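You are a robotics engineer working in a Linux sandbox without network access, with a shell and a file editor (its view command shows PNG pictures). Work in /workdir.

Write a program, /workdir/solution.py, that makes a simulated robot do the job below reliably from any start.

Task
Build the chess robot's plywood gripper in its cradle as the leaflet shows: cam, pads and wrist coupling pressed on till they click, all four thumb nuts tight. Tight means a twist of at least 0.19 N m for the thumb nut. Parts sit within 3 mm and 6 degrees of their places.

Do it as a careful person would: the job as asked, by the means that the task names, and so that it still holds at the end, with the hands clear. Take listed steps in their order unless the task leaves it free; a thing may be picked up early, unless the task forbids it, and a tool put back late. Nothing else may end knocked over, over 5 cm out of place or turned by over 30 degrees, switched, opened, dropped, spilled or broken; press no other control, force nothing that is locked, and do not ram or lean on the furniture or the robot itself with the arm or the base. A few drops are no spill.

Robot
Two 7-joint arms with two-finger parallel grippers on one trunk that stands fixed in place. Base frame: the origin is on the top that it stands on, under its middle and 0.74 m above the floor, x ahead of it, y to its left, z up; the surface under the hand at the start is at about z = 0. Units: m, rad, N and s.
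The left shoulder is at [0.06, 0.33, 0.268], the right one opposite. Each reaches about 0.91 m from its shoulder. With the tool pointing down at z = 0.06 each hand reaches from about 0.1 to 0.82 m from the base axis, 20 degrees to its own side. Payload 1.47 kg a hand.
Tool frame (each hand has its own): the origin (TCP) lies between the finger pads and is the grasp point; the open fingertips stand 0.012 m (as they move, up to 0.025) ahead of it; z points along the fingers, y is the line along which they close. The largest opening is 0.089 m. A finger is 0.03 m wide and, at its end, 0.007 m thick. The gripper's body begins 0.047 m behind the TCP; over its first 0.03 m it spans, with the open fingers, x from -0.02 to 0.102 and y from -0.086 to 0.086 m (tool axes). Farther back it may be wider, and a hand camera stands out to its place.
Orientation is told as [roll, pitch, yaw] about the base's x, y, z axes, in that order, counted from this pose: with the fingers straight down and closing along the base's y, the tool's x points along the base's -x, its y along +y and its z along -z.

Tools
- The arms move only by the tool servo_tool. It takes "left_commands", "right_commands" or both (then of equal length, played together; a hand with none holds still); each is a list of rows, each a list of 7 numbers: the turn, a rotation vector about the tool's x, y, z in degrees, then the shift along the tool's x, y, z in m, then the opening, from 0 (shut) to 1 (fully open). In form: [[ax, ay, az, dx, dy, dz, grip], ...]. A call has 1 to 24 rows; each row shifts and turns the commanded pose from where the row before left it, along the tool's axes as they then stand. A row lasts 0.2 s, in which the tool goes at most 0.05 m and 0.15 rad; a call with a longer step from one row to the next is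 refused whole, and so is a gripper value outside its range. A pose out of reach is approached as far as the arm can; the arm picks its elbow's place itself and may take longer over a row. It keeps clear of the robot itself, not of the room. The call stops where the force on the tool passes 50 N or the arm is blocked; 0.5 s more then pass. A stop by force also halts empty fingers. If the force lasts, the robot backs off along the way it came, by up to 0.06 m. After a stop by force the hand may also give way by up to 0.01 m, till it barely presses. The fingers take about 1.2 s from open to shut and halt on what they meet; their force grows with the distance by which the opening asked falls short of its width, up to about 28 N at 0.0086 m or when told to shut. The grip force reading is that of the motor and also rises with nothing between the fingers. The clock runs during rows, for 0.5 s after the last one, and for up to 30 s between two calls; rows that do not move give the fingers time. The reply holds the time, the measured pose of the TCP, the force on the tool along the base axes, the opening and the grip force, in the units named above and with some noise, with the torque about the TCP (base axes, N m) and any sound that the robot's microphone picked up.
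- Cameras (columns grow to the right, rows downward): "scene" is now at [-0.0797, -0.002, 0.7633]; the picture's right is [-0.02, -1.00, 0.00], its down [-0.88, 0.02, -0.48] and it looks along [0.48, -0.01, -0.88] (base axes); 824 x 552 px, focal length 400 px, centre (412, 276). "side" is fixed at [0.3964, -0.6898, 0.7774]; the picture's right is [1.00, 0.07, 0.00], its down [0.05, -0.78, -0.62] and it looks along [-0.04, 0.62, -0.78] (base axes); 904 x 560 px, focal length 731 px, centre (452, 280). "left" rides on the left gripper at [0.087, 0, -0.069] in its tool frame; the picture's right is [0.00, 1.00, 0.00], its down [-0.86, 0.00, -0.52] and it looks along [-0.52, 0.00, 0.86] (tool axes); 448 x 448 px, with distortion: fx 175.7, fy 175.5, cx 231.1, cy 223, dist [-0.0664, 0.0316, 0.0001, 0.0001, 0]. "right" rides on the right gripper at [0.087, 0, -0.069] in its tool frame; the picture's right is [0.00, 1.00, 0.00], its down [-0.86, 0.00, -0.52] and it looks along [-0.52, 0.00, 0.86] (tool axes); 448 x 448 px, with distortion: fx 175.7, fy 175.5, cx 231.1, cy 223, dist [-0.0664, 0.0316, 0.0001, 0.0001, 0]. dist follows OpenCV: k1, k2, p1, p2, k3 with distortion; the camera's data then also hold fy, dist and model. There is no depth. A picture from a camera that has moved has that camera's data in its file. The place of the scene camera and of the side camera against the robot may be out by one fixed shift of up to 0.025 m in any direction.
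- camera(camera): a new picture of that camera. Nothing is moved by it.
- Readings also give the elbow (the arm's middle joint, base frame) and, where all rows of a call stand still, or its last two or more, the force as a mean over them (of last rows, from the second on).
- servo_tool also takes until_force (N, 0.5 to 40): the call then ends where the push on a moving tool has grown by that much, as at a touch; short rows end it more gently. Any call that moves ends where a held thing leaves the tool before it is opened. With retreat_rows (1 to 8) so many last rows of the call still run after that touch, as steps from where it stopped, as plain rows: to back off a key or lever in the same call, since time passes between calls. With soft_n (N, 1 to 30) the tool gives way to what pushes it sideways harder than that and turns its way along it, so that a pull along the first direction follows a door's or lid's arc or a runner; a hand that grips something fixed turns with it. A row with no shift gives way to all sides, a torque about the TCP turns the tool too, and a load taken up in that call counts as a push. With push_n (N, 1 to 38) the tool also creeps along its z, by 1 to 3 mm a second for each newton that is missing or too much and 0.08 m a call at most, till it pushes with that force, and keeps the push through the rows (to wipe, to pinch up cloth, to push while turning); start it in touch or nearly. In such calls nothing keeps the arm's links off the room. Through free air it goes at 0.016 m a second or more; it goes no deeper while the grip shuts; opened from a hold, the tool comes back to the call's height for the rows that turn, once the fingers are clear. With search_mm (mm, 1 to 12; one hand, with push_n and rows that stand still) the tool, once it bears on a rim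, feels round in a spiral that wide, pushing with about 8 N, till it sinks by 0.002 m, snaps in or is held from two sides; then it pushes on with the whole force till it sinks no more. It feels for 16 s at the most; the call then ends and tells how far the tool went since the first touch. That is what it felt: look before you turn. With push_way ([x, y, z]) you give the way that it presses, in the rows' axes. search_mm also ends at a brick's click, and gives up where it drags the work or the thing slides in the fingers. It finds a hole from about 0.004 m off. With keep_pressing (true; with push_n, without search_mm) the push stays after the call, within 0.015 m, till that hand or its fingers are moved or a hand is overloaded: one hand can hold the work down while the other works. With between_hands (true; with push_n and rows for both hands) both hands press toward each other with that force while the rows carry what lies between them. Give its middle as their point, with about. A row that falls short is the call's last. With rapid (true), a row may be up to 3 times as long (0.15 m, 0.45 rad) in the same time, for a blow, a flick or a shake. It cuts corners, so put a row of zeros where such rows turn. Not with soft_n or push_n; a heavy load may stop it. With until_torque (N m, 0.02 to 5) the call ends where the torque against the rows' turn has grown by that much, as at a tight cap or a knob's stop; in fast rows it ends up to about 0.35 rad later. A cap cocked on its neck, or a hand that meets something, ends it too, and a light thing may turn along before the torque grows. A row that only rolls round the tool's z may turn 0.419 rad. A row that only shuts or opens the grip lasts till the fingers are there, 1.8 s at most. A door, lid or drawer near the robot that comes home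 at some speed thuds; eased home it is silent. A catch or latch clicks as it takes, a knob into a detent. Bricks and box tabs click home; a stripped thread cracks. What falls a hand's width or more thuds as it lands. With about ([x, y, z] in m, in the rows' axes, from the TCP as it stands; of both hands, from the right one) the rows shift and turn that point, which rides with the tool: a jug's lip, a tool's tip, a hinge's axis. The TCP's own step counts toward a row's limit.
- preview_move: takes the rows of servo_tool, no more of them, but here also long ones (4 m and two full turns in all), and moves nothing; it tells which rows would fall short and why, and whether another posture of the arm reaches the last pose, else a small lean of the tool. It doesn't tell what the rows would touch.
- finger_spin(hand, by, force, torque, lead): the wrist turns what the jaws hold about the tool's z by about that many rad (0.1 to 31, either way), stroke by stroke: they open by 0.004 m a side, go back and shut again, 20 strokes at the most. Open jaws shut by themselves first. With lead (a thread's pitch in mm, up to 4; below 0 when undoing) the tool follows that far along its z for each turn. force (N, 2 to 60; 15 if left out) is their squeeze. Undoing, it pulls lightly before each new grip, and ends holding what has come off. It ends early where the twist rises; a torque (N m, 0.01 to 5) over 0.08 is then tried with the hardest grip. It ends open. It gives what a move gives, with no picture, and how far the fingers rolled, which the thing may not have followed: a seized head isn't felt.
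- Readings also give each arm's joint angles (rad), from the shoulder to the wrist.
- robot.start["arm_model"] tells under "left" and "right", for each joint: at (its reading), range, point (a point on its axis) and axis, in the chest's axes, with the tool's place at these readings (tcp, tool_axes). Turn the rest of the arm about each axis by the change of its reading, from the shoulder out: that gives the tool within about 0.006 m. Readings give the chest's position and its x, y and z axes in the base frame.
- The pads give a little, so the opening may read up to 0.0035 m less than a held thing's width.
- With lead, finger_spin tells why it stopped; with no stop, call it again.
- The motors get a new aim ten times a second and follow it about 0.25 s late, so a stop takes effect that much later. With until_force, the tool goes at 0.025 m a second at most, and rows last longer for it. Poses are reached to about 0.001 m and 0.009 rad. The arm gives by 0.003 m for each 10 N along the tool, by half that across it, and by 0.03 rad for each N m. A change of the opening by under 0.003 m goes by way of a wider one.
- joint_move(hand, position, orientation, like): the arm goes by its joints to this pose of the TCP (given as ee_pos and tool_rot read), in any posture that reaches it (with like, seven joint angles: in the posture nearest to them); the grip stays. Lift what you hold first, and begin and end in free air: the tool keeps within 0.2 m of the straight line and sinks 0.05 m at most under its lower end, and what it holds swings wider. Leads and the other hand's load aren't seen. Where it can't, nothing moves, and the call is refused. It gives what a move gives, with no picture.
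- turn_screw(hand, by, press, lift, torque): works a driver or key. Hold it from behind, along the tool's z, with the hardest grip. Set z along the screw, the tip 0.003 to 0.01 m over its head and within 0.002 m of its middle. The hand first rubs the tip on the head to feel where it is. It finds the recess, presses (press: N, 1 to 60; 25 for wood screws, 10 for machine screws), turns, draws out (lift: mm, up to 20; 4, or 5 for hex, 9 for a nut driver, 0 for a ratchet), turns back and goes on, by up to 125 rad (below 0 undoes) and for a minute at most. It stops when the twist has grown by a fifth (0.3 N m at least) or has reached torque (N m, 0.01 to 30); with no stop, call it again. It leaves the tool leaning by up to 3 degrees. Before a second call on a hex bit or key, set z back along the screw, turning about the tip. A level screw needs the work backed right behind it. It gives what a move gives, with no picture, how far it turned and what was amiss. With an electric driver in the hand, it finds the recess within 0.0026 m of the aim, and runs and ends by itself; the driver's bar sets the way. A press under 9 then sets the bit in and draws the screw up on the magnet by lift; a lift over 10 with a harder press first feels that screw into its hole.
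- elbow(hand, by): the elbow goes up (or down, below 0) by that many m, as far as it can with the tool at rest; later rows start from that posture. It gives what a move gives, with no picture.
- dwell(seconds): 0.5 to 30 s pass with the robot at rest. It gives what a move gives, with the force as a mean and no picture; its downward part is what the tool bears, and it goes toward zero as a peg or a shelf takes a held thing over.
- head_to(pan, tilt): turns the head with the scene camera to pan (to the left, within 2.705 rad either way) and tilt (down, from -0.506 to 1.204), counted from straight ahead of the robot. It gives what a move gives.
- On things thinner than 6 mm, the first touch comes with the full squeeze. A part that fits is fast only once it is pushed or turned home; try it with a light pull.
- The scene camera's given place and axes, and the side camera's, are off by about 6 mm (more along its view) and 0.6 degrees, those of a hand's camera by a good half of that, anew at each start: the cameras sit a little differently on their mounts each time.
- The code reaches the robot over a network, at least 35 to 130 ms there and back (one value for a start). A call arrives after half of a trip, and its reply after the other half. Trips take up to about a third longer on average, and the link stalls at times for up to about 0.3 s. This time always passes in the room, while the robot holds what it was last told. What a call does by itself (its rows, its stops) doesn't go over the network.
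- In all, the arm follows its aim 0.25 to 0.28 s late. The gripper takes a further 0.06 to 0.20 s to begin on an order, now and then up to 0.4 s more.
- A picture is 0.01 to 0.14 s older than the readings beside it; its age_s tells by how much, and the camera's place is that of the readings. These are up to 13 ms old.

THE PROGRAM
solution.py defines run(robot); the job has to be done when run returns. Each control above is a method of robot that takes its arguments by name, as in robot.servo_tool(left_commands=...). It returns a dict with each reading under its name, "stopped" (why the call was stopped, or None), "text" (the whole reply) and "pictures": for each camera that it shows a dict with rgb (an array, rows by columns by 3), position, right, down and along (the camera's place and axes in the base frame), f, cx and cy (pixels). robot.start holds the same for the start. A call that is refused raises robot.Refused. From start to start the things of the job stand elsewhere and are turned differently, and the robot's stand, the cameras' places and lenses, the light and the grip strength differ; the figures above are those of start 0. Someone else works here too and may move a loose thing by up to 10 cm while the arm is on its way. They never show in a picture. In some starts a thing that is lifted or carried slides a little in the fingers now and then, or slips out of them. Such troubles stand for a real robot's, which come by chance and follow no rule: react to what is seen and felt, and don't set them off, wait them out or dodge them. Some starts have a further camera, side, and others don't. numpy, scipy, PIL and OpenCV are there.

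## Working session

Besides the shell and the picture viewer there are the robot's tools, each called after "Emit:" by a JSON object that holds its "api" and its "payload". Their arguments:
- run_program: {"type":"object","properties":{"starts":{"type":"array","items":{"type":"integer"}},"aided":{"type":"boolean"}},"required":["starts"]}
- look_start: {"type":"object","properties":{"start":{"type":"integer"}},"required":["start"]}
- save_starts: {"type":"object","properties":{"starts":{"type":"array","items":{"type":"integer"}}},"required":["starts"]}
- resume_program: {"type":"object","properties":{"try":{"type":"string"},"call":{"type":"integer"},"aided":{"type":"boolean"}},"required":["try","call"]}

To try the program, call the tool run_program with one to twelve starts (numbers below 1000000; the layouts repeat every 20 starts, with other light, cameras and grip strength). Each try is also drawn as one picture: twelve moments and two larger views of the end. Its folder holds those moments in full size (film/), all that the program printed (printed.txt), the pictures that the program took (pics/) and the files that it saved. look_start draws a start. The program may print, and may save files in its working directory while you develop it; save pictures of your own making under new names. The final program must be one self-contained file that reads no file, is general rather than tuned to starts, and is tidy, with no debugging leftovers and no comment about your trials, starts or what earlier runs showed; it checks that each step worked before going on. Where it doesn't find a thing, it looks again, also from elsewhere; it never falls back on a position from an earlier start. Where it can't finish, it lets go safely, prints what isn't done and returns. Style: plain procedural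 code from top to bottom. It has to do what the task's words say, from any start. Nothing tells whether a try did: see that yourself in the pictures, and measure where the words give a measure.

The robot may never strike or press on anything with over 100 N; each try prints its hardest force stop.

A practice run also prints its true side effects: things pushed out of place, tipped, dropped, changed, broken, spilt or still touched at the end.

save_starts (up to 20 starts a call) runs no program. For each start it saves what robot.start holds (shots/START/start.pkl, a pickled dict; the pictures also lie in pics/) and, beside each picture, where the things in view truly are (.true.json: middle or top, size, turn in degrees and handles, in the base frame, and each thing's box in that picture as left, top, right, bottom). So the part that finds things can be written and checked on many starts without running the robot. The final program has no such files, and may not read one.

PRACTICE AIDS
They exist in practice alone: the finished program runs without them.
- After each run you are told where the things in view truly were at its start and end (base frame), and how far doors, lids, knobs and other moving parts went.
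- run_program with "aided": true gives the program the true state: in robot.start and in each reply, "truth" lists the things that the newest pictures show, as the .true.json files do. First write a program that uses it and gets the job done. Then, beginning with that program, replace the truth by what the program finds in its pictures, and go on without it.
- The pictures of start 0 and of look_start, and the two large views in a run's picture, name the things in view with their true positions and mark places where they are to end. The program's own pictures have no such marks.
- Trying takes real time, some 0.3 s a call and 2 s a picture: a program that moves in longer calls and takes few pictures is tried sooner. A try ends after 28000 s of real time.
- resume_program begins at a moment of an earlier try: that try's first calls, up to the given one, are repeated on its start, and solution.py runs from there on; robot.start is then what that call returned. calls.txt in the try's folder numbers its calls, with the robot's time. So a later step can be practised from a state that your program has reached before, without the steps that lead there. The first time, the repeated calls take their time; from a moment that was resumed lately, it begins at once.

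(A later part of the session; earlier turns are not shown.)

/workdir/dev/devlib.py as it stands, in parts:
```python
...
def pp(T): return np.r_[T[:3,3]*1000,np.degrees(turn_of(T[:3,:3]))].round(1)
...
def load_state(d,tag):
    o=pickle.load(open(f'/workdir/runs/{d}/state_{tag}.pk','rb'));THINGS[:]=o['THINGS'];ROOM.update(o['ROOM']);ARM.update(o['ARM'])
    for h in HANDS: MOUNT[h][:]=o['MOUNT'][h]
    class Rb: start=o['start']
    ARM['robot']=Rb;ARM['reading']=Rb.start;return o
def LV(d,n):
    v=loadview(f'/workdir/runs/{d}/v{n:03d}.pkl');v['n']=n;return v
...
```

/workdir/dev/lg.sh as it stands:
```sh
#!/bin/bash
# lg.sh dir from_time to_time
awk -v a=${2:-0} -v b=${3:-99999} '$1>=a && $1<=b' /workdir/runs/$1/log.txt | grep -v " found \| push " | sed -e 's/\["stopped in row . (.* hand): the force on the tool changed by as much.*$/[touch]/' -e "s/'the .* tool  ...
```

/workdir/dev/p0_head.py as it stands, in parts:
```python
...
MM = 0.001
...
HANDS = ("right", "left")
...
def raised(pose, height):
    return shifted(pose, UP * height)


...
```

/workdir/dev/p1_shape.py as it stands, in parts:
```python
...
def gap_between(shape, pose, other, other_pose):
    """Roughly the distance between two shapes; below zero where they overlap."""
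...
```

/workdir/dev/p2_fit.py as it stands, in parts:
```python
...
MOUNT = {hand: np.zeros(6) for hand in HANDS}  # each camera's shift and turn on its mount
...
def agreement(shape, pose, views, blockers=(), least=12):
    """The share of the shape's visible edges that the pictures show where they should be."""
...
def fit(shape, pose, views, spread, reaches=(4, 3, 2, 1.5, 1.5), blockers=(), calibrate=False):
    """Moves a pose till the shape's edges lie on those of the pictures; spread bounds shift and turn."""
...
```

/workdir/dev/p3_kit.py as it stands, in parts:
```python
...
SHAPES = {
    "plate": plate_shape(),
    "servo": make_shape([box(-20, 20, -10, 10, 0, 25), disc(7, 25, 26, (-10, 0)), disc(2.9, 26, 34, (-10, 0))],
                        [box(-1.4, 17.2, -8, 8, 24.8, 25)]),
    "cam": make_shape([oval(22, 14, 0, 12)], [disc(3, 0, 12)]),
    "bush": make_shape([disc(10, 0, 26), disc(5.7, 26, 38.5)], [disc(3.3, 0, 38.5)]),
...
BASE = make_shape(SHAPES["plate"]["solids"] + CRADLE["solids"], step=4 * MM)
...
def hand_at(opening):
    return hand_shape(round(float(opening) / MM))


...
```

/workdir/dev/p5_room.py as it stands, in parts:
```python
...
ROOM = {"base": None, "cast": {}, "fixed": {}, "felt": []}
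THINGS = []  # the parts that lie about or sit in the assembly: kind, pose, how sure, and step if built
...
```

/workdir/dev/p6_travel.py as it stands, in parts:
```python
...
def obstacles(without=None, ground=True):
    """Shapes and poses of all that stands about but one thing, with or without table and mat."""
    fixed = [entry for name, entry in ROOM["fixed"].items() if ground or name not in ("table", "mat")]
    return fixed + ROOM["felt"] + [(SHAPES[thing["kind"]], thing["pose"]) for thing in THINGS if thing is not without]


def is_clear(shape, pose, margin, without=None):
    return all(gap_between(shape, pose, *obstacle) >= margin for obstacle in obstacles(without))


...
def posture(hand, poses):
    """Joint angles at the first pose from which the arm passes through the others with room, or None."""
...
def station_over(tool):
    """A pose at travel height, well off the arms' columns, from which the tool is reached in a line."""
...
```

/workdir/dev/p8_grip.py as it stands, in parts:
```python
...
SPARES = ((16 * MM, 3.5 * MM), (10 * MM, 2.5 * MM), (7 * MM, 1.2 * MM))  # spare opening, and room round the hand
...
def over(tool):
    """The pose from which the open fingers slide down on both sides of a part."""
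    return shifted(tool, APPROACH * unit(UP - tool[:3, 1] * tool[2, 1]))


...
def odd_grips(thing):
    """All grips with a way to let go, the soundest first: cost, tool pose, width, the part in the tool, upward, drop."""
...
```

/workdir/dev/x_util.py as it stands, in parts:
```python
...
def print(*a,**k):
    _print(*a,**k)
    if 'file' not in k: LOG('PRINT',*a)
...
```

```bash
cd /workdir/dev; ./lg.sh 029_start46 0 520 200 | grep -v "refit plate" | cut -c1-200 | head -70; grep found ../runs/029_start46/log.txt | grep servo | head
```

```text
 177.8 47 base [419.3 -73.4 14. 0 0. 0 ] truth [('cover plate', [439.0, -249.0, 26.0], -90.0, 0)] {}
 177.8 47 ==== step 1 servo round 1 calls 148
 177.8 52 resettle pad left part [282.7 -22.7 14. 0 0. -0.3] z [0. 0 1.] to [0. 0 1.] tool [280.6 -21.4 40. 47. 173.8 0 ] in tool [-2.5 0 26. -46.6 -173.9 0 ] place [366.8 106.6 40.1 0 -180. 0 ] drop 
 218.8 53 refit pad [-0.3 0.5 0 0 0 0 ] 0.39 0.48 37
 222.9 53 closed 0.0176 0.018000000000000002 [1.1 1.8 -3. -0.2 0.2 -0.1]
 230.4 53 set down [-1.4 0.5 -2.1 0.2 0 0. ] [touch]
 233.0 53 ==== step 1 servo round 2 calls 163
 259.3 54 look round pad [0.3707 0.107 0.0232] [38, 39, 40, 41, 42]
 259.3 55 ==== step 1 servo round 3 calls 185
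 259.3 63 resettle servo left part [482.3 340.5 0 0 0 -79.4] z [0 0 1.] to [0. 0 1.] tool [482.9 337.2 29.7 -97.7 -117.7 -28. ] in tool [-12.9 0 27. 0 148. 0 ] place [427.6 123.7 44.2 -138. -79.7 -39.
 276.2 63 refit servo [0.2 0.3 0 0 0 0.2] 0.52 0.54 43
 280.7 63 closed 0.0201 0.02 [0.7 -0.6 0.7 0 -0.1 0 ]
 287.8 63 set down [0.6 0.3 1.1 0.3 0.2 -0.1] []
 290.0 63 ==== step 1 servo round 4 calls 200
 332.0 65 look round servo [0.4301 0.1275 0.03 ] [44, 45, 46, 47, 48]
 332.0 69 ==== step 1 servo round 5 calls 228
 332.0 69 fit servo right part [428.1 126.5 14. 0 0 -120. ] tool [432.1 133.4 50. -155.9 -90. 0 ] seat tool [441.3 -73.4 59. 0 -180. 0 ] 0.016
 343.2 70 refit servo [0.3 0.3 0 0 0 0.1] 0.59 0.64 49
 346.0 70 met [0.8 2.2 -3.6 -0.1 0.2 0.1] [0.5 -0.2 -0.1] []
 346.0 70 PRINT Trying again, as the fingers met something on their way down.
 346.0 70 ==== step 1 servo round 6 calls 234
 378.0 71 look round servo [0.4282 0.1261 0.03 ] [50, 51, 52, 53, 54]
 378.0 75 ==== step 1 servo round 7 calls 256
 378.0 77 resettle servo right part [428.2 126.5 14. 0 0. -119.7] z [0. 0 1.] to [0. 0 1.] tool [428.2 126.5 39.2 -174. 46.1 0 ] in tool [0 0 25.2 127.3 127.3 0 ] place [409.3 -353.4 39.2 90. -155.9 0
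 392.2 77 refit servo [0 -0.8 0 0 0 -1. ] 0.48 0.53 55
 396.6 77 closed 0.0401 0.04 [2.5 -1.1 0.9 0.1 0.4 -0.2]
 405.2 77 set down [-0.3 0.3 0.6 0.2 -0.2 0 ] [touch]
 408.0 77 ==== step 1 servo round 8 calls 270
 434.5 79 look round servo [0.4092 -0.353 0.03 ] [56, 57, 58, 59, 60]
 434.5 83 ==== step 1 servo round 9 calls 292
 434.5 84 fit servo right part [408.8 -351.9 14.1 0 0 150.2] tool [415.8 -355.8 50.1 -173.9 46.3 0 ] seat tool [441.3 -73.4 59. 0 -180. 0 ] 0.016
 446.9 84 refit servo [0.5 0.1 0 0. 0 0. ] 0.58 0.65 61
 451.2 84 closed 0.0199 0.02 [2.3 -2.1 -1. 0 0 -0.1]
 458.9 84 refit servo [-0.2 -0.2 0 0 0 0 ] 0.46 0.47 62
 458.9 84 refit servo [-0.2 -0.2 0.1 -0.3 0.4 -0.4] 0.47 0.47 62
 460.5 84 centred [0.1 -0.3 8.9 0.2 0 -0.2]
 461.8 84 touched [0.3 -0.5 0.4 -0.1 -0.1 0.1] [touch]
 464.2 84 refit servo [1.3 0.2 0 0 0 0. ] 0.46 0.67 63
 464.2 84 truth [('servo motor', [451.0, -74.0, 40.0], -90.0, 0)] 
 464.2 84 ==== step 2 cam round 10 calls 309
 465.6 84 fit cam right part [383. 206.5 14. 0 0 -41.4] tool [383. 206.5 40.7 -63.6 -168.4 0 ] seat tool [439.3 -73.4 76.2 0 -180. 0 ] 0.016
 471.5 85 refit cam [1.3 0.5 0 0 0 -0.2] 0.42 0.81 64
 475.7 85 closed 0.028 0.028 [1.1 -1.2 -2.4 -0.1 0 0.1]
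 482.9 85 refit cam [0.6 0 0 0 0 0 ] 0.54 0.75 65
 482.9 85 refit cam [0.1 0 0.1 0 -0.5 -0.2] 0.75 0.78 65
 482.9 85 refit servo [0 0 0 0 0 -0.] 0.72 0.71 65
 484.4 85 centred [0.1 0.2 11.1 0.1 0.1 -0.2]
 485.6 85 touched [0.2 0.2 5.5 0.1 0.1 -0.2] [touch]
 487.6 85 ! [went [-0.0002, -0.0001, -0.0007]', 'heard: snap', sank]
 487.6 85 searched [0.5 0.3 -0.5 -0.1 -0.1 -0.2]
 489.6 85 refit cam [1.4 0.6 0 0 0 0 ] 0.34 0.69 66
 489.6 85 truth [('oval cam', [442.0, -73.0, 56.0], -90.0, 0)] 
 489.6 85 ==== step 3 bush round 11 calls 328
 489.6 86 fit bush right part [275. 275.6 14. 0 0. 0 ] tool [275. 275.6 55. -0.1 -180. 0 ] seat tool [399.3 -49.4 64. 0 -180. 0 ] 0.016
 496.2 86 refit bush [1. -0.1 0 0 0 -0.1] 0.5 0.71 67
 500.4 86 closed 0.0186 0.02 [-0.9 0.9 -2. -0.4 0.2 0 ]
 507.3 86 refit bush [0.4 0.4 0 0 0 0 ] 0.39 0.45 68
 507.3 86 refit bush [-0.2 0.1 0.3 -0.9 1.5 0 ] 0.45 0.6 68
 509.0 87 centred [0. 0.7 50.1 0.2 0.1 0 ]
 510.2 87 touched [-0.4 0.3 46.3 0.1 0.1 -0.1] [touch]
 514.5 87 ! [went [-0.0011, 0.0001, -0.0462]', sank]
 514.5 87 searched [0.1 0.4 -0.6 -0.3 -0.2 0 ]
 517.5 87 refit bush [0.6 0.4 0 0 0 0. ] 0.39 0.56 69
 517.5 87 truth [('pivot bush', [253.0, 130.0, 33.0], -136.0, 0), ('pivot bush', [401.0, -49.0, 42.0], 68.0, 0)] 
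 517.5 87 ==== step 4 bush round 12 calls 346
 517.5 87 fit bush right part [251.1 130.5 14. 0 0. -0.1] tool [251.1 130.5 55. -0.2 -180. 0 ] seat tool [399.3 -97.4 64. 0 -180. 0 ] 0.016
 177.8   22 found servo [482.3 340.5  -0.    0.   -0.  -79.4] tilt 0 0.56
 332.0   69 found servo [ 428.1  126.5   14.    -0.     0.  -120. ] tilt 0 0.54
 378.0   75 found servo [ 428.2  126.5   14.     0.     0.  -119.7] tilt 0 0.54
 434.5   83 found servo [ 408.8 -351.9   14.1   -0.    -0.   150.2] tilt 0 0.55
```

```bash
cd /workdir/dev; ./lg.sh 029_start46 517 900 200 | grep -v "refit plate" | cut -c1-180 | head -60; grep -c "====" ../runs/029_start46/log.txt; ./lg.sh 029_start46 900 3400 100 | grep "fit \|resettle\|PRINT\|look round\|checked" | grep -v refit | awk '{print $3,$4}' | uniq -c | head -20
```

```text
 517.5 87 refit bush [0.6 0.4 0 0 0 0. ] 0.39 0.56 69
 517.5 87 truth [('pivot bush', [253.0, 130.0, 33.0], -136.0, 0), ('pivot bush', [401.0, -49.0, 42.0], 68.0, 0)] 
 517.5 87 ==== step 4 bush round 12 calls 346
 517.5 87 fit bush right part [251.1 130.5 14. 0 0. -0.1] tool [251.1 130.5 55. -0.2 -180. 0 ] seat tool [399.3 -97.4 64. 0 -180. 0 ] 0.016
 525.2 88 refit bush [1.4 -0.1 0 0 0 0.1] 0.38 0.69 70
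 529.6 88 closed 0.02 0.02 [0.4 -1.8 -2.7 -0.2 -0.2 0 ]
 534.9 88 refit bush [0.5 0.6 0 0 0 0 ] 0.39 0.55 71
 534.9 88 refit bush [0 0.3 -0.1 0.3 1.4 -0.1] 0.55 0.63 71
 537.2 88 centred [-0.1 0.5 50.2 0.1 0.1 0.1]
 540.2 88 touched [0.5 -1.5 -0.8 0.1 0.1 0 ] [touch]
 542.2 88 refit bush [0.3 -0.7 0 0. 0 0. ] 0.35 0.51 72
 542.2 88 truth [('pivot bush', [401.0, -99.0, 42.0], -136.0, 0), ('pivot bush', [401.0, -50.0, 42.0], 68.0, 0)] 
 542.2 88 ==== step 5 left finger round 13 calls 363
 542.2 88 fit left finger right part [287. 185.6 14.1 0 0. -7.5] tool [287. 185.6 40.5 -11.8 -179.6 0 ] seat tool [399.3 -49.4 75.4 0 -180. 0 ] 0.016
 549.7 88 refit left finger [1.4 0 0 0 0. 0 ] 0.53 0.89 73
 554.0 88 closed 0.034 0.034 [-2.3 -0.8 0.8 0.2 0.1 0 ]
 560.3 89 refit left finger [0.3 0.4 0 0. 0 -0.2] 0.4 0.82 74
 560.3 89 refit left finger [0. 0 -0.2 0.2 0.3 0 ] 0.82 0.83 74
 562.0 89 centred [0.5 0.3 23.7 0 0.2 0 ]
 563.5 89 touched [-0.2 -0.4 11.2 0 0.2 0 ] [touch]
 580.6 89 ! [went [-0.0057, 0.0016, -0.0107]', sank]
 580.6 89 searched [-5.6 1.3 -10.6 -0.3 -0.7 -0.4]
 581.4 89 refit left finger [0.1 0.2 0 0 0 -0.5] 0.16 0.2 75
 581.4 89 refit left finger [3.7 0.1 0.1 -0.1 1.5 -0.4] 0.2 0.22 75
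 583.0 89 centred [0.5 0.3 23.8 0 -0.1 0.2]
 584.6 89 touched [-0.1 -1.7 10.5 0 -0.1 0.2] [touch]
 590.0 89 ! [went [-0.0046, 0.0008, -0.021]', sank]
 590.0 89 searched [-3.8 0 -10.3 -0.1 -0.6 0 ]
 590.9 89 refit left finger [0.3 0.3 0 0 0 -0.3] 0.15 0.19 76
 590.9 90 refit left finger [3.4 0.1 0.5 -0.3 0.5 -0.2] 0.19 0.24 76
 592.5 90 centred [0.1 -0.2 24.1 -0.2 -0.1 0.1]
 594.0 90 touched [0.2 -0.3 9.3 0.2 0.1 0.1] [touch]
 596.4 90 ! [went [-0.0003, -0.0011, -0.0077]', sank]
 596.4 90 searched [0. -0.3 1.1 0.3 -0.2 0 ]
 598.7 90 refit left finger [0.1 -0.2 0 0 0. -8.1] 0.19 0.23 77
 598.7 90 truth [('plywood finger', [379.0, -44.0, 71.0], -104.0, 8), ('plywood finger', [555.0, 224.0, 21.0], 120.0, 8)] 
 598.7 90 ==== step 6 right finger round 14 calls 391
 626.0 92 checked plate 0.62 2246
 626.0 92 refit servo [0 -0.4 0 0. 0 -0.1] 0.3 0.32 78
 626.0 92 checked servo 0.32 212
 626.0 92 refit cam [0.2 -0.1 0 0 0 0 ] 0.18 0.18 78
 626.0 92 checked cam 0.18 459
 626.0 92 refit bush [0.3 -0.1 0 0 0 0 ] 0.3 0.3 78
 626.0 92 checked bush 0.3 239
 626.0 92 refit bush [1.1 0 0 0 0 0 ] 0.48 0.65 78
 626.0 92 checked bush 0.65 626
 626.0 94 refit left finger [-0.1 0.1 0 0 0 -8.6] 0.2 0.27 78
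 626.0 95 checked left finger 0.27 1234
 755.2 115 ==== step 2 cam round 15 calls 524
 755.2 115 ==== step 2 cam round 16 calls 524
 811.4 116 look round cam [0.2377 0.2198 0.0259] [109, 110, 111, 112, 113]
 811.4 118 ==== step 2 cam round 17 calls 551
58
     14 look round
```

View /workdir/runs/029_start46/film.png

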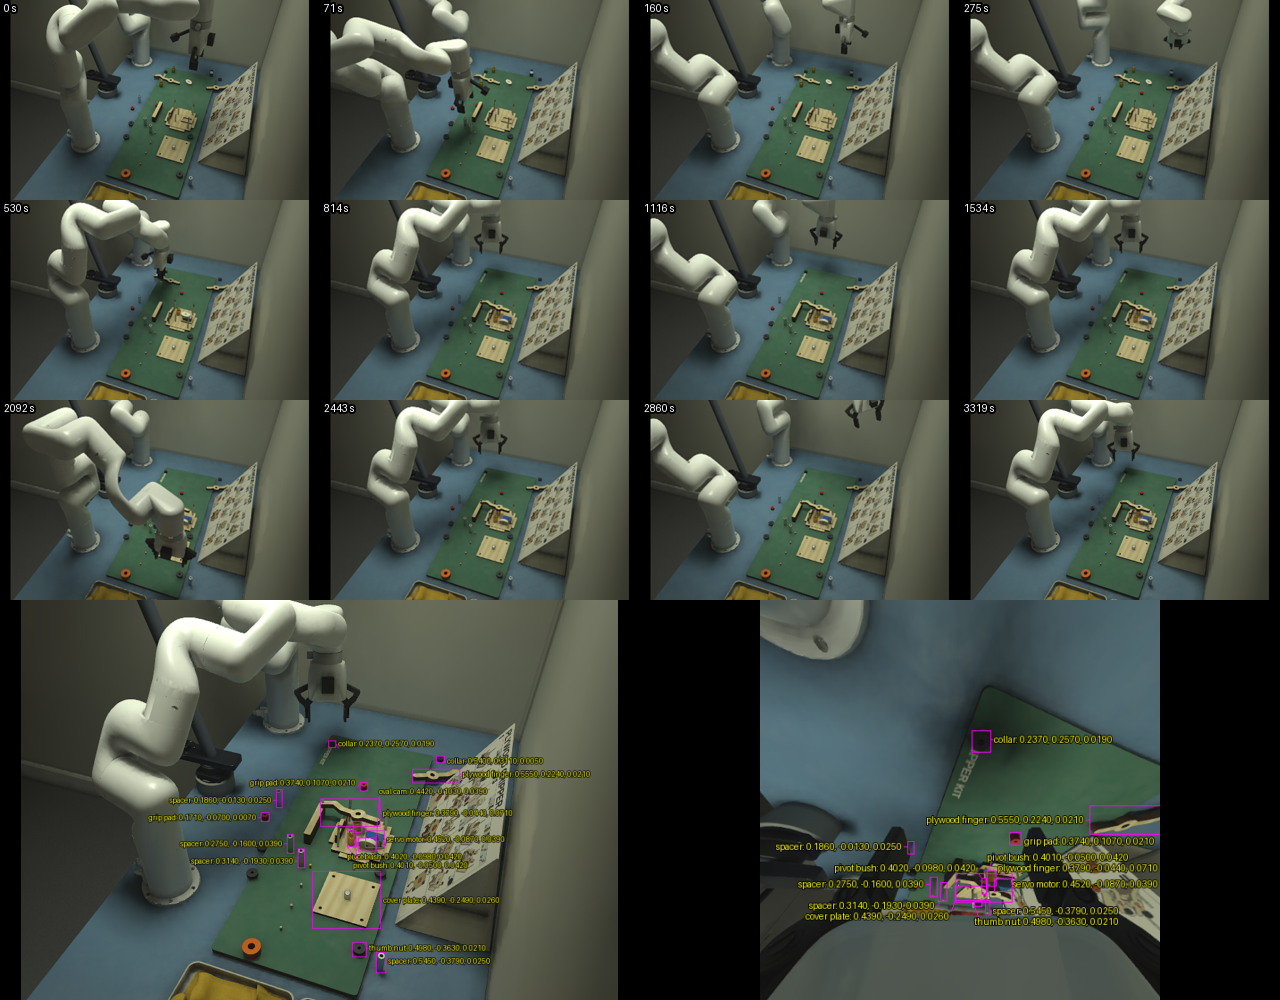

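```bash
cd /workdir/dev; ./lg.sh 029_start46 542 600 150 | grep "refit plate"; grep -B4 -A1 "left the tool" ../runs/029_start4?/log.txt ../runs/027*/log.txt | grep -v "refit\|truth" | sed -e 's/  */ /g' -e 's/^...runs.//' -e 's/log.txt//' | cut -c1-210; grep -B3 "stopped on its way" ../runs/029_start4?/log.txt | cut -c1-330
```

```text
 560.3 89 refit plate [0.3 -0.9 0 0. 0 0.3] 0.48 0.7 74
 581.4 89 refit plate [-0.4 0.4 0 0 0 0 ] 0.47 0.59 75
 590.9 90 refit plate [0.2 -0.3 0 0 0 0.2] 0.54 0.56 76
029_start40/-3279.6 122 ==== step 19 nut round 44 calls 1758
029_start40/-3279.6 123 fit nut right part [ 503. -297.5 14. 0. 0. -0.2] tool [ 503. -297.5 41.8 -23.8 -178.4 -0. ] seat tool [376.9 -68.6 111.8 -89.9 155.9 0. ] 0.016
029_start40/-3295.4 123 closed 0.0254 0.026000000000000002 [ 1. -0.1 -1.3 -0.1 0.2 -0.1]
029_start40/:3303.6 123 ! ['heard: thud', 'stopped (right hand): the held thing left the tool']
029_start40/-3303.6 123 PRINT Trying again, as the right arm was stopped on its way.
--
029_start43/- 454.2 66 ==== step 5 left finger round 9 calls 316
029_start43/- 454.2 67 fit left finger right part [171.1 87.1 0. 0. -0. -82.1] tool [171.1 87.1 26.5 118.2 135.7 0. ] seat tool [ 402. 0.1 75.4 -0.1 -180. 0. ] 0.016
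029_start43/- 466.5 67 closed 0.0342 0.034 [ 0. 0.2 -0.5 -0.2 0.1 -0.3]
029_start43/: 468.5 67 ! ['stopped in row 3 (right hand): the held thing left the tool']
029_start43/- 468.5 67 PRINT Trying again, as the left finger has slipped out.
--
029_start49/-2948.9 188 PRINT LIKE MISSED left [ 1.3329 0.0459 0. 2.1213 -0.3652 0.8709 -1.3489] [ 1.122 0.044 0.213 2.122 -0.38 0.874 -1.34 ]
029_start49/-2955.3 189 closed 0.0333 0.036000000000000004 [ 0.7 -2.3 1.2 0.1 0. 0. ]
029_start49/-2956.2 189 PRINT Trying again, as the coupling has slipped out.
029_start49/-2956.2 189 ==== step 20 coupling round 48 calls 1592
029_start49/:2957.2 189 ! ['stopped in row 2 (left hand): the held thing left the tool']
029_start49/-2995.4 190 look round coupling [ 0.2099 -0.1811 0.03 ] [139, 140, 141, 142, 143]
--
029_start49/-3024.7 193 found coupling [ 151.1 -136.2 16.7 -45.2 -89.9 78.9] tilt 90 0.72
029_start49/-3024.7 193 ==== step 20 coupling round 51 calls 1644
029_start49/-3024.7 196 resettle coupling right part [ 151.1 -136.2 16.7 -45.2 -89.9 78.9] z [-0.907 -0.421 0.0006] to [-0.2241 0.1294 0.9659] tool [ 136.2 -138.7 31.5 -37.8 171.2 -22.6] in tool [-14.5 0. 15.4 
029_start49/-3039.1 196 closed 0.0354 0.036000000000000004 [-0.8 1.2 0.8 0.1 -0.1 -0.3]
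029_start49/:3043.3 196 ! ['heard: thud', 'stopped (right hand): the held thing left the tool']
029_start49/-3043.3 196 PRINT Trying again, as the right arm was stopped on its way.
--
027_start27/- 709.1 136 closed 0.0331 0.034 [-0.3 -1.4 1.4 0. 0. -0.2]
027_start27/- 709.1 136 in tool [-0.2 -1.3 1.4 -0. 0. 0.2]
027_start27/- 710.5 136 PRINT Trying again, as the left finger has slipped out.
027_start27/: 711.5 136 ! ['stopped in row 1 (left hand): the held thing left the tool']
027_start27/- 739.9 137 look round left finger left [0.4058 0.1834 0.03 ] [99, 100, 101, 102, 103]
--
027_start27/-1207.8 164 closed 0.017 0.018000000000000002 [ 0.2 -0.7 0.3 -0.1 0.1 0. ]
027_start27/-1207.8 164 in tool [ 0.7 -1. 0.3 -0.1 -0.1 0. ]
027_start27/:1215.8 164 ! ['heard: thud', 'stopped (left hand): the held thing left the tool']
027_start27/:1215.8 164 PRINT Trying again, as the left arm was stopped on its way: stopped (left hand): the held thing left the tool; the commanded pose is now the measured one.
027_start27/-1235.8 166 look round pad left [0.3101 0.0235 0.03 ] [149, 150, 151, 152]
--
027_start27/-1637.7 193 push 20 {} []
027_start27/-1637.7 193 pressed [ 1. 0.4 -11.4 -0.2 -0. -0.1]
027_start27/-1639.0 193 PRINT Trying again, as the pad does not go on.
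027_start27/-1642.9 193 ! ['heard: thud']
027_start27/:1643.6 193 ! ['stopped in row 2 (left hand): the held thing left the tool']
027_start27/-1643.6 193 PRINT Stopped, as the left hand fell short. Not done: pad, pad, spacer, spacer, spacer, spacer, cover, nut, nut, nut, nut, coupling.
--
027_start28/- 444.6 102 closed 0.0195 0.02 [ 1. -0.2 -0.4 0. -0.1 0. ]
027_start28/- 444.6 102 in tool [-0.6 0.6 -0.3 -0.1 -0. 0.2]
027_start28/: 453.5 102 ! ['heard: thud', 'stopped (left hand): the held thing left the tool']
027_start28/: 453.5 102 PRINT Trying again, as the left arm was stopped on its way: stopped (left hand): the held thing left the tool; the commanded pose is now the measured one.
027_start28/- 477.8 104 look round bush left [0.4111 0.0184 0.03 ] [65, 66, 67, 68, 69]
--
027_start28/-1170.9 220 closed 0.0132 0.014 [ 0.4 -0.1 0. -0.1 -0. 0.2]
027_start28/-1170.9 220 in tool [ 1.6 -1.1 0. -0.1 0. 0. ]
027_start28/-1172.2 220 PRINT Trying again, as the spacer has slipped out.
027_start28/:1173.1 220 ! ['stopped in row 1 (right hand): the held thing left the tool']
027_start28/-1202.6 221 look round spacer right [ 0.3938 -0.3072 0.03 ] [140, 141, 142, 143, 144]
../runs/029_start40/log.txt-3291.3  123 refit nut [ 1.3 -0.2  0.  -0.   0.   0. ] 0.32 0.68 124
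../runs/029_start40/log.txt-3295.4  123 closed 0.0254 0.026000000000000002 [ 1.  -0.1 -1.3 -0.1  0.2 -0.1]
../runs/029_start40/log.txt-3303.6  123   ! ['heard: thud', 'stopped (right hand): the held thing left the tool']
../runs/029_start40/log.txt:3303.6  123 PRINT Trying again, as the right arm was stopped on its way.
--
../runs/029_start49/log.txt-3024.7  196 resettle coupling right part [ 151.1 -136.2   16.7  -45.2  -89.9   78.9] z [-0.907  -0.421   0.0006] to [-0.2241  0.1294  0.9659] tool [ 136.2 -138.7   31.5  -37.8  171.2  -22.6] in tool [-14.5   0.   15.4  49.2  79.9  49.2] place [ 424.  -310.6   36.6  -27.4 -102.3  -21. ] drop 0.0 0.016
../runs/029_start49/log.txt-3039.1  196 closed 0.0354 0.036000000000000004 [-0.8  1.2  0.8  0.1 -0.1 -0.3]
../runs/029_start49/log.txt-3043.3  196   ! ['heard: thud', 'stopped (right hand): the held thing left the tool']
../runs/029_start49/log.txt:3043.3  196 PRINT Trying again, as the right arm was stopped on its way.
```

```bash
cd /workdir/dev; cat > t50.py <<'EOF'
# calibration quality of a whole run: t50.py DIR...
from devlib import *
import devlib
devlib.LOG=lambda *a:None
for d in sys.argv[1:]:
    o=load_state(d,'001');V=[LV(d,n) for n in range(1,o['n']+1)];base=ROOM['base'];tr=None
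    out=[d,pp(base)[[0,1,5]]]
    for h in HANDS:
        vs=[v for v in V if v['hand']==h][-17:];c=vs[:4]+[vs[4],vs[9]]
        m=MOUNT[h].copy();b=fit(BASE,base,c,[3*MM,3*MM,1e-5,1e-5,1e-5,.02],(3,2,1.5,1.5))
        out+=[h,((b[:2,3]-base[:2,3])/MM).round(1),round(agreement(BASE,b,c),2),(m*[1e3,1e3,1e3,57,57,57]).round(1)]
    print(*out,flush=True)
EOF
OMP_NUM_THREADS=1 python t50.py 029_start4{0,1,2,3,4,5,6,7,8,9}
```

```text
029_start40 [422.  -23.7  -0.1] right [-0.8 -0.1] 0.71 [ 0.6 -2.6 -2.4  0.2  0.2 -0.2] left [-0.  0.] 0.71 [ 0.8  1.8  3.1  0.  -0.1  0.3]
029_start41 [420.5 -23.   -0. ] right [ 0.3 -0.6] 0.77 [ 3.1  4.7 -0.7  0.4  0.5  0.1] left [ 0. -0.] 0.78 [-0.7  0.   0.3 -0.3  0.2 -0.1]
029_start42 [421.7 -25.   -0.1] right [-0.7  0.4] 0.7 [ 2.3  1.3  0.8  0.  -0.1  0. ] left [ 0. -0.] 0.81 [-0.1  3.4 -4.9  0.2 -0.2 -0.1]
029_start43 [422.  -23.9  -0. ] right [-0.5 -0.5] 0.77 [-3.2 -1.1  0.8  0.1  0.3 -0.3] left [-0.  0.] 0.74 [ 1.   1.2 -4.8 -0.1  0.1  0.1]
029_start44 [422.2 -24.2   0. ] right [-0.7 -0. ] 0.7 [-0.1  0.2 -3.7  0.3 -0.2 -0.2] left [0. 0.] 0.75 [-0.1 -1.9 -4.   0.3  0.   0.2]
029_start45 [422.  -23.9   0. ] right [-0.6 -0. ] 0.75 [-3.1  2.9 -3.9  0.3  0.2  0.2] left [-0. -0.] 0.75 [-0.4 -0.5 -6.  -0.3  0.2  0.1]
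029_start46 [419.3 -73.4   0. ] right [ 0.8 -0. ] 0.76 [ 0.3  1.5 -3.4 -0.1  0.1 -0.3] left [-0. -0.] 0.68 [1.  3.8 2.1 0.  0.  0. ]
029_start47 [421.8 -23.   -0. ] right [-0.3 -0.6] 0.79 [ 0.2  4.5  1.3 -0.1 -0.2  0.1] left [0. 0.] 0.71 [-3.3  1.5 -6.4 -0.2 -0.2  0. ]
029_start48 [420. -24.  -0.] right [ 0.5 -0. ] 0.69 [ 0.2 -0.2 -5.  -0.  -0.2 -0. ] left [-0.  0.] 0.67 [ 1.9  1.2 -2.1 -0.5  0.2  0.2]
029_start49 [422.4 -23.9   0. ] right [-0.7 -0.3] 0.7 [ 1.3  0.8 -1.8  0.3  0.2  0.1] left [ 0. -0.] 0.77 [-1.8  0.5  4.7 -0.1 -0.2  0.1]
```

```bash
cd /workdir/dev; ./lg.sh 029_start44 280 400 250 | grep -v "refit\|====" | head; grep found ../runs/029_start44/log.txt | grep "finger" | cut -c1-120;  ./lg.sh 029_start43 560 640 250 | grep -v "refit\|====" | head -8; grep found ../runs/029_start43/log.txt | grep "collar" | cut -c1-120; ./lg.sh 029_start42 2960 3330 400 | grep -v "refit\|====\|checked\|stroke\|rolled\|gripped"; ls ../runs/029_start44/state* | tail -1;  ls ../runs/029_start43/state* | tail -1
```

```text
 282.2 48 touched [-0.2 -0.4 2.7 -0.1 0 0. ] [touch]
 292.2 48 ! [went [0.0009, 0.0012, -0.0016]', sank]
 292.2 48 searched [-0.9 0.8 1.1 -0.8 1.3 -0.5]
 294.3 48 truth [('pivot bush', [401.0, 1.0, 42.0], -83.0, 0), ('pivot bush', [549.0, 357.0, 19.0], 108.0, 0)] 
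 294.3 49 fit bush left part [550.2 356.9 0 0 0 0.5] tool [550.2 356.9 41. 22.8 178.6 0 ] seat tool [402.3 -48.2 64. -23.5 178.5 0 ] 0.016
 310.3 49 closed 0.0198 0.02 [1. 0.2 -0.5 0 0. 0 ]
 321.5 50 centred [0.2 -0.6 49.9 0.1 0.2 0.1]
 324.5 50 touched [-0.7 0.2 0.2 0 -0.2 0 ] [touch]
 326.6 50 truth [('pivot bush', [401.0, 1.0, 42.0], -83.0, 0), ('pivot bush', [401.0, -47.0, 42.0], 126.0, 0)] 
 354.4 52 look round left finger [0.211 0.2626 0.02 ] [50, 51, 52, 53, 54]
 176.4   27 found right finger [453.3 191.8  14.1  -0.    0.   30.3] tilt 0 0.85
 176.4   29 found left finger [219.3 237.6  11.6  30.9 -34.5 -79.9] tilt 42 0.84
 354.4   53 found left finger [219.4 237.5  11.6  31.  -34.3 -80. ] tilt 42 0.82
 561.7 73 centred [0. -0.2 11.4 0.2 -0.1 0.3]
 563.1 73 touched [-0.4 0.6 1. -0.2 0.2 -0.2] [touch]
 565.3 73 truth [('collar', [530.0, 197.0, 9.0], 64.0, 90), ('collar', [402.0, 1.0, 66.0], -14.0, 0)] [('plywood finger', [376.0, 2.0, 61.0], -92.0, 0), ('plywood finger', [376.0, -49.0, 61.0], -90.0, 0), ('grip pad', [395.0, 208.0, 21.0], -117.0, 0)
 601.5 75 look round collar [0.5321 0.1964 0.02 ] [76, 77, 78, 79, 80]
 601.5 81 PRINT Trying again, as no grip on the collar has room.
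 601.5 87 PRINT Trying again, as no grip on the collar has room.
 601.5 92 PRINT Trying again, as no grip on the collar has room.
 601.5 97 PRINT Trying again, as no grip on the collar has room.
 174.5   39 found collar [276.  184.8  14.   -0.    0.   -0.1] tilt 0 0.7
 174.5   42 found collar [528.  198.3   8.7  45.7  75.4  10.4] tilt 88 0.62
 601.5   76 found collar [527.8 198.7   8.7  93.   30.9  71.6] tilt 90 0.57
3004.7 206 truth [('thumb nut', [187.0, -362.0, 7.0], -155.0, 180)] [('plywood finger', [377.0, -2.0, 61.0], -81.0, 0), ('plywood finger', [377.0, -51.0, 61.0], -86.0, 0), ('grip pad', [305.0, -14.0, 68.0], 154.0, 0), ('grip pad', [304.0, -54.0, 68.0], 87.0, 0)]
3004.7 228 resettle nut left part [186.8 -362.9 13. -173.6 -47.5 0 ] z [0. 0 -1.] to [0 0 -1.] tool [188.2 -360.4 29.8 76.1 -130.3 21.8] in tool [-6.5 0 15.8 41.6 -11.1 -144.9] place [374.9 175.1 44. -0.1 -148. 0 ] drop 0.00021269298491479805 0.016
3049.6 228 ! ["left hand out of reach, approached as far as the arm can: row 1 (row 1: the arm would meet the robot's body; short by 0.023 m and 0.0 rad)"]
3049.6 228 met [12.6 0.5 -19.8 0 0 0 ] [0. -0.4 -0.6] ["left hand out of reach, approached as far as the arm can: row 1 (row 1: the arm would meet the robot's body; short by 0.023 m and 0.0 rad)"]
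3049.6 228 PRINT Trying again, as the fingers met something on their way down.
3075.6 231 look round nut [0.1868 -0.3629 0.02 ] [191, 192, 193]
3075.6 276 PRINT Trying again, as no grip on the nut has room.
3075.6 297 resettle nut left part [186.9 -363.3 13. -167. -67.2 0 ] z [0. 0 -1.] to [0 0 -1.] tool [188.4 -360.9 29.8 74. -131.3 21.2] in tool [-6.5 0 15.8 45.6 -6. -159.1] place [374.9 175.1 44. -0.1 -148. 0 ] drop 0.00021269297804833598 0.016
3115.6 297 ! ["left hand out of reach, approached as far as the arm can: row 1 (row 1: the arm would meet the robot's body; short by 0.021 m and 0.0 rad)"]
3115.6 297 met [11. -0.8 -17.8 -0.3 -0.2 0.1] [0.5 0.3 -0.4] ["left hand out of reach, approached as far as the arm can: row 1 (row 1: the arm would meet the robot's body; short by 0.021 m and 0.0 rad)"]
3115.6 297 PRINT Trying again, as the fingers met something on their way down.
3140.2 300 look round nut [0.1869 -0.3633 0.02 ] [195, 196, 197]
3140.2 340 PRINT Trying again, as no grip on the nut has room.
3140.2 362 resettle nut right part [187.1 -363.5 13. -163.2 -76. 0 ] z [0. 0 -1.] to [0 0 -1.] tool [189.8 -361.6 30.7 156.9 49.4 -45. ] in tool [6.5 0 16.8 -4.2 31.8 -14.6] place [431.5 -208.4 44.7 -109.1 109.2 31.3] drop 0.0 0.016
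3190.6 363 closed 0.0258 0.026000000000000002 [0.4 -0.3 -0.7 0.1 0.2 0 ]
3199.6 363 set down [-0.8 0.3 0.2 0 0.1 -0.1] [touch]
3234.1 364 look round nut [0.4312 -0.2043 0.0207] [199, 200, 201, 202, 203]
3234.1 371 resettle nut right part [431.3 -204.4 27. 43. 174.8 0 ] z [0. 0 -1.] to [-0.4988 0.8667 0 ] tool [433.8 -212.5 42.5 -136.5 100.4 19.2] in tool [-3.8 0 17.2 18.8 7.8 133.9] place [443.5 -225.6 36.6 -54.9 -94.9 -41.4] drop 0.0014103773353100432 0.016
3253.6 371 closed 0.0259 0.026000000000000002 [1.3 -0.3 -0.2 0 0.1 0 ]
3264.9 371 set down [8.2 -0.1 -2.1 -0.1 0.2 0.1] [touch]
3297.3 372 look round nut [0.4323 -0.2063 0.03 ] [205, 206, 207, 208, 209]
3297.3 379 resettle nut right part [435.1 -217.8 26.7 25.2 -113.4 -113.4] z [-0.4227 0.9063 0 ] to [-0.1291 0.2243 0.9659] tool [427.9 -202.4 39.5 96.7 151.8 0.1] in tool [-17. 0 12.8 -69.2 69.3 -69.2] place [436.5 -213.8 36.3 -54.4 -94.1 -41.7] drop 0.0007380117109383765 0.016
3314.2 379 closed 0.0252 0.026000000000000002 [-0.2 0.1 -2.1 0.1 0.1 0 ]
3321.6 379 set down [10.1 -0.5 -1.4 0.2 0.2 -0.1] [touch]
3324.1 379 Traceback (most recent call last):
../runs/029_start44/state_015.pk
../runs/029_start43/state_024.pk
```

```bash
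cd /workdir/dev; cat > t51.py <<'EOF'
# why no plan: t51.py DIR TAG KIND
from devlib import *
import devlib,collections
devlib.LOG=lambda *a:None
load_state(sys.argv[1],sys.argv[2]);k=sys.argv[3]
th=[t for t in THINGS if t['kind']==k and 'step' not in t][-1]
print(pp(th['pose']),th['pose'][:3,2],'leaflet',pp(ROOM['fixed']['leaflet'][1]))
t0=time.time();G=odd_grips(th);print(len(G),time.time()-t0);C=collections.Counter();names=list(ROOM['fixed'])+['felt']*len(ROOM['felt'])+[t['kind'] for t in THINGS if t is not th]
shown=0
for c,tool,w,it,up,drop in G[::max(1,len(G)//400)]:
    sp,m=SPARES[2];g=[gap_between(hand_at(w+sp),raised(tool,2*MM),*o) for o in obstacles(th)]
    if min(g)<m: C['hit '+names[int(np.argmin(g))]]+=1;continue
    if gap_between(hand_at(w+sp),tool,SHAPES[k],th['pose'])<1.5*MM: C['self']+=1;continue
    r={h:(posture(h,[station_over(over(tool)),over(tool),tool]) is not None,is_clear(hand_at(w+sp),over(tool),2*MM),is_clear(hand_at(w+sp),station_over(over(tool)),2*MM)) for h in HANDS}
    C[str(r)]+=1
    if shown<6: shown+=1;print(round(c,1),pp(tool),w,r)
for a,b in C.most_common(): print(b,a)
EOF
export OMP_NUM_THREADS=1; python t51.py 029_start44 015 "left finger" & python t51.py 029_start43 024 collar > /tmp/b.txt; wait; cat /tmp/b.txt
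```

```text
[219.4 237.5  11.6  31.  -34.3 -80. ] [-0.6734 -0.0001  0.7393] leaflet [554.2  34.8   0.   90.    0.    0. ]
220 0.9653644561767578
5.6 [ 205.7  236.9   37.2 -118.2   97.4   -3.3] 0.034 {'right': (True, False, True), 'left': (False, False, True)}
5.9 [ 206.2  233.3   37.1 -118.2   97.4   -3.3] 0.034 {'right': (True, False, True), 'left': (False, False, True)}
6.2 [ 205.   239.7   37.9 -118.2   97.4   -3.3] 0.034 {'right': (True, False, True), 'left': (False, False, True)}
6.7 [ 205.2  239.9   37.4 -115.5   92.5    4.8] 0.034 {'right': (False, True, True), 'left': (False, True, True)}
6.8 [206.5 230.6  37.4 109.8 133.3  41.2] 0.034 {'right': (True, False, True), 'left': (False, False, True)}
6.8 [ 206.5  230.6   37.4 -118.2   97.4   -3.3] 0.034 {'right': (False, False, True), 'left': (False, False, True)}
160 hit trunk
37 self
8 {'right': (True, False, True), 'left': (False, False, True)}
6 {'right': (False, False, True), 'left': (False, False, True)}
5 {'right': (False, True, True), 'left': (False, True, True)}
3 hit collar
1 {'right': (False, True, True), 'left': (True, True, True)}
[527.8 198.7   8.7  93.   30.9  71.6] [ 0.9049 -0.4255  0.0084] leaflet [542. -25.   0.  90.  -0.  -0.]
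129 1.669992446899414
129 hit leaflet
```

```bash
cd /workdir/runs; tail -8 029_start40/calls.txt | cut -c1-260; grep -n "304[0-9]\.\|303[89]\." 029_start49/calls.txt | cut -c1-260; cd ../dev; ./lg.sh 027_start28 440 600 200 | grep "look round\|resettle\|fit bush"; grep "found bush" ../runs/027_start28/log.txt; ./lg.sh 029_start49 2900 3150 300 | grep -v "refit\|===\|checked"; grep "found coup" ../runs/029_start49/log.txt
```

```text
1761 3289.9 s joint_move
1762 3291.3 s servo_tool
1763 3291.7 s camera
1764 3294.2 s servo_tool
1765 3295.4 s servo_tool
1766 3296.1 s servo_tool
1767 3297.3 s servo_tool
1768 3303.6 s joint_move
1651:1651 3039.1 s servo_tool
1652:1652 3040.0 s servo_tool
1653:1653 3041.2 s servo_tool
1654:1654 3043.3 s joint_move
1655:1655 3046.3 s servo_tool
 444.6 102 refit bush [0.3 0.1 0 0 0 0.2] 0.45 0.48 64
 477.8 104 look round bush left [0.4111 0.0184 0.03 ] [65, 66, 67, 68, 69]
 477.8 106 fit bush left part [430.2 62.1 12.5 0 0 0 ] tool [430.2 62.1 53.5 0 180. 0 ] seat tool [402.1 -0.2 63. 23.5 178.5 0 ] 0.016
 490.8 106 refit bush [-0.2 -0.2 0 0 0 0.3] 0.75 0.77 70
 495.3 106 refit bush [-0.1 -0.7 0 0 0 0.2] 0.4 0.49 71
 500.0 106 refit bush [-0.4 -0.2 0.6 -0.2 1.8 0.1] 0.49 0.56 72
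 505.7 106 refit bush [0. 0.3 0.1 -0.6 -0.4 0 ] 0.46 0.54 73
 505.7 107 fit bush left part [360. 406.6 0 0 0 0 ] tool [360. 406.6 41. 0 180. 0 ] seat tool [402.1 -48.2 63. -23.5 178.5 0 ] 0.016
 517.6 107 refit bush [-1. 0.4 0 0 0 0.3] 0.48 0.74 74
 522.3 108 refit bush [-0.3 -0.8 0 0 0 0.1] 0.35 0.53 75
 533.6 108 refit bush [0.2 0.4 0.1 0.6 -1.3 0 ] 0.53 0.57 76
 548.1 108 refit bush [0 0.3 -0.4 -0.8 0 -0.1] 0.38 0.53 77
 170.2   27 found bush [ 423.5  345.3   13.     1.2    0.4 -151. ] tilt 1 0.74
 170.2   28 found bush [360.  406.6  -0.   -0.   -0.    0. ] tilt 0 0.52
 477.8  105 found bush [430.2  62.1  12.5  -0.   -0.    0. ] tilt 0 0.66
2928.1 183 look round coupling [0.2111 -0.1804 0.02 ] [133, 134, 135, 136, 137]
2928.1 188 resettle coupling left part [213.4 -180.2 9.1 -24. -23.5 87.7] z [-0.5039 0.0052 0.8637] to [0. 0 1.] tool [200.4 -179.8 33.4 -19.3 162. -8.2] in tool [-5.3 0 27. 103.5 133.6 12.1] place [373.5 176.1 41.5 0 -166.6 0 ] drop 0.0 0.016
2948.9 188 PRINT LIKE MISSED left [1.3329 0.0459 0 2.1213 -0.3652 0.8709 -1.3489] [1.122 0.044 0.213 2.122 -0.38 0.874 -1.34 ]
2955.3 189 closed 0.0333 0.036000000000000004 [0.7 -2.3 1.2 0.1 0 0. ]
2956.2 189 PRINT Trying again, as the coupling has slipped out.
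2957.2 189 ! ['stopped in row 2 (left hand): the held thing left the tool']
2995.4 190 look round coupling [0.2099 -0.1811 0.03 ] [139, 140, 141, 142, 143]
3024.7 192 look round coupling [0.1432 -0.1402 0.02 ] [144, 145, 146, 147, 148]
3024.7 196 resettle coupling right part [151.1 -136.2 16.7 -45.2 -89.9 78.9] z [-0.907 -0.421 0.0006] to [-0.2241 0.1294 0.9659] tool [136.2 -138.7 31.5 -37.8 171.2 -22.6] in tool [-14.5 0 15.4 49.2 79.9 49.2] place [424. -310.6 36.6 -27.4 -102.3 -21. ] drop 0.0 0.016
3039.1 196 closed 0.0354 0.036000000000000004 [-0.8 1.2 0.8 0.1 -0.1 -0.3]
3043.3 196 ! ['heard: thud', 'stopped (right hand): the held thing left the tool']
3043.3 196 PRINT Trying again, as the right arm was stopped on its way.
3057.2 198 look round coupling [0.2874 -0.1509 0.03 ] [150, 151]
3085.8 199 look round coupling [0.1454 -0.1432 0.02 ] [152, 153, 154, 155, 156]
3085.8 206 resettle coupling left part [151.1 -135. 16.2 90.4 -14.4 -32.4] z [-0.4961 -0.8683 0.0005] to [-1. 0 0.0005] tool [148.1 -140.2 28.6 -155.6 -90.3 0 ] in tool [6. 0 12.4 -60.7 -74.4 60.7] place [375.4 176.1 44.4 -179.9 0 0 ] drop 0.0 0.016
3117.4 207 closed 0.0334 0.036000000000000004 [-2.2 0.2 -0.7 0.2 0.1 -0.2]
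3126.2 207 set down [0.4 -0.9 1.1 -0.2 0.1 0.2] [touch]
 170.2   14 found coupling [ 216.2 -180.5    9.7  -11.   -33.5   32.9] tilt 35 0.75
2928.1  185 found coupling [ 213.4 -180.2    9.1  -24.   -23.5   87.7] tilt 30 0.74
2995.4  191 found coupling [ 151.3 -136.4   16.5  -91.7  -70.5  113.9] tilt 90 0.73
3024.7  193 found coupling [ 151.1 -136.2   16.7  -45.2  -89.9   78.9] tilt 90 0.72
3057.2  198 found coupling [ 149.3 -135.1   15.1   63.8  -64.6   30.7] tilt 89 0.56
3085.8  201 found coupling [ 151.1 -135.    16.2   90.4  -14.4  -32.4] tilt 90 0.65
3156.5  209 found coupling [385.1 176.9  30.1 -41.1 -82.8  41.3] tilt 90 0.72
3226.7  214 found coupling [ 412.4 -303.7   14.    -0.     0.     0.2] tilt 0 0.85
```

```bash
cd /workdir/dev; ls ../runs/028*; tail -45 e11.py | cut -c1-220; cat ../runs/028*/printed.txt | cut -c1-200 | head -50
```

```text
calls.txt
film
film.png
log.txt
pics
printed.txt
solution.py
v001.pkl
v002.pkl
v003.pkl
def run(robot):
    begin(robot)
    out=[]
    def rd(h,tag,pic=False):
        e=(tool_pose(h)[:3,3]-ARM['aim'][h][:3,3])*1000
        a=np.degrees(turn_of(tool_pose(h)[:3,:3]@ARM['aim'][h][:3,:3].T))
        s=''
        if pic:
            v=take_view(h);s=pp(inverse(tool_pose(h))@v['told'])[:3]
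        LOG(h,tag,e.round(2),a.round(2),s);return e
    ROOM["fixed"].update(trunk=(TRUNK, frame()), walls=(WALLS, frame([0.42, -0.02, 0])))
    place_leaflet(frame([0.55, 0, 0]))
    for h,yaw in (('right',0),('right',1.0),('left',0)):
        P=frame([0.40,0.0,0.17],tool_axes(yaw))
        go_to(h,raised(P,0.1));rd(h,'joint')
        move(h,P,rest=1);rd(h,'down',True)
        for i in range(2): move(h,rest=1);rd(h,'still')
        for i in range(5):
            e=tool_pose(h)[:3,3]-P[:3,3];ARM['aim'][h]=shifted(P,e*[1,1,0]);move(h,P);rd(h,'corr')
        for i in range(4): move(h,raised(ARM['aim'][h],-0.004),until_force=4);rd(h,'4mm guarded')
        for i in range(3): move(h,raised(ARM['aim'][h],-0.004),step=0.002);rd(h,'4mm plain')
        move(h,P);rd(h,'up')
        send(h,[[0,0,0,0,0,0,ARM['grip'][h]]]*2,push_n=4);rd(h,'push4');LOG(extra())
        move(h,rest=1);rd(h,'still')
        move(h,raised(ARM['aim'][h],0.01));rd(h,'up10')
        go_to(h,raised(P,0.1));rd(h,'joint')
        for i in range(4):
            move(h,P,rest=1);rd(h,'down');move(h,raised(P,0.05),rest=1);rd(h,'up')
        for i in range(3):
            angles = Rotation.from_matrix(P[:3, :3] @ FINGERS_DOWN).as_euler("xyz")
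            note(robot.joint_move(hand=h,position=P[:3,3].tolist(),orientation=angles.tolist(),like=reading(h,'joint angles').tolist()));ARM['aim'][h]=P;rd(h,'joint P')
            move(h,raised(P,-0.01),until_force=4);rd(h,'10 guarded')
LIKE MISSED right [-0.1358 -0.017   0.9     1.9308  0.0145  1.2214  2.901 ] [ 0.679 -0.012  0.091  1.934  0.003  1.218  2.908]
LIKE MISSED right [-0.1358 -0.017   0.9     1.9308  0.0145  1.2214  2.901 ] [ 0.661 -0.014  0.108  1.936  0.003  1.215  2.906]
```

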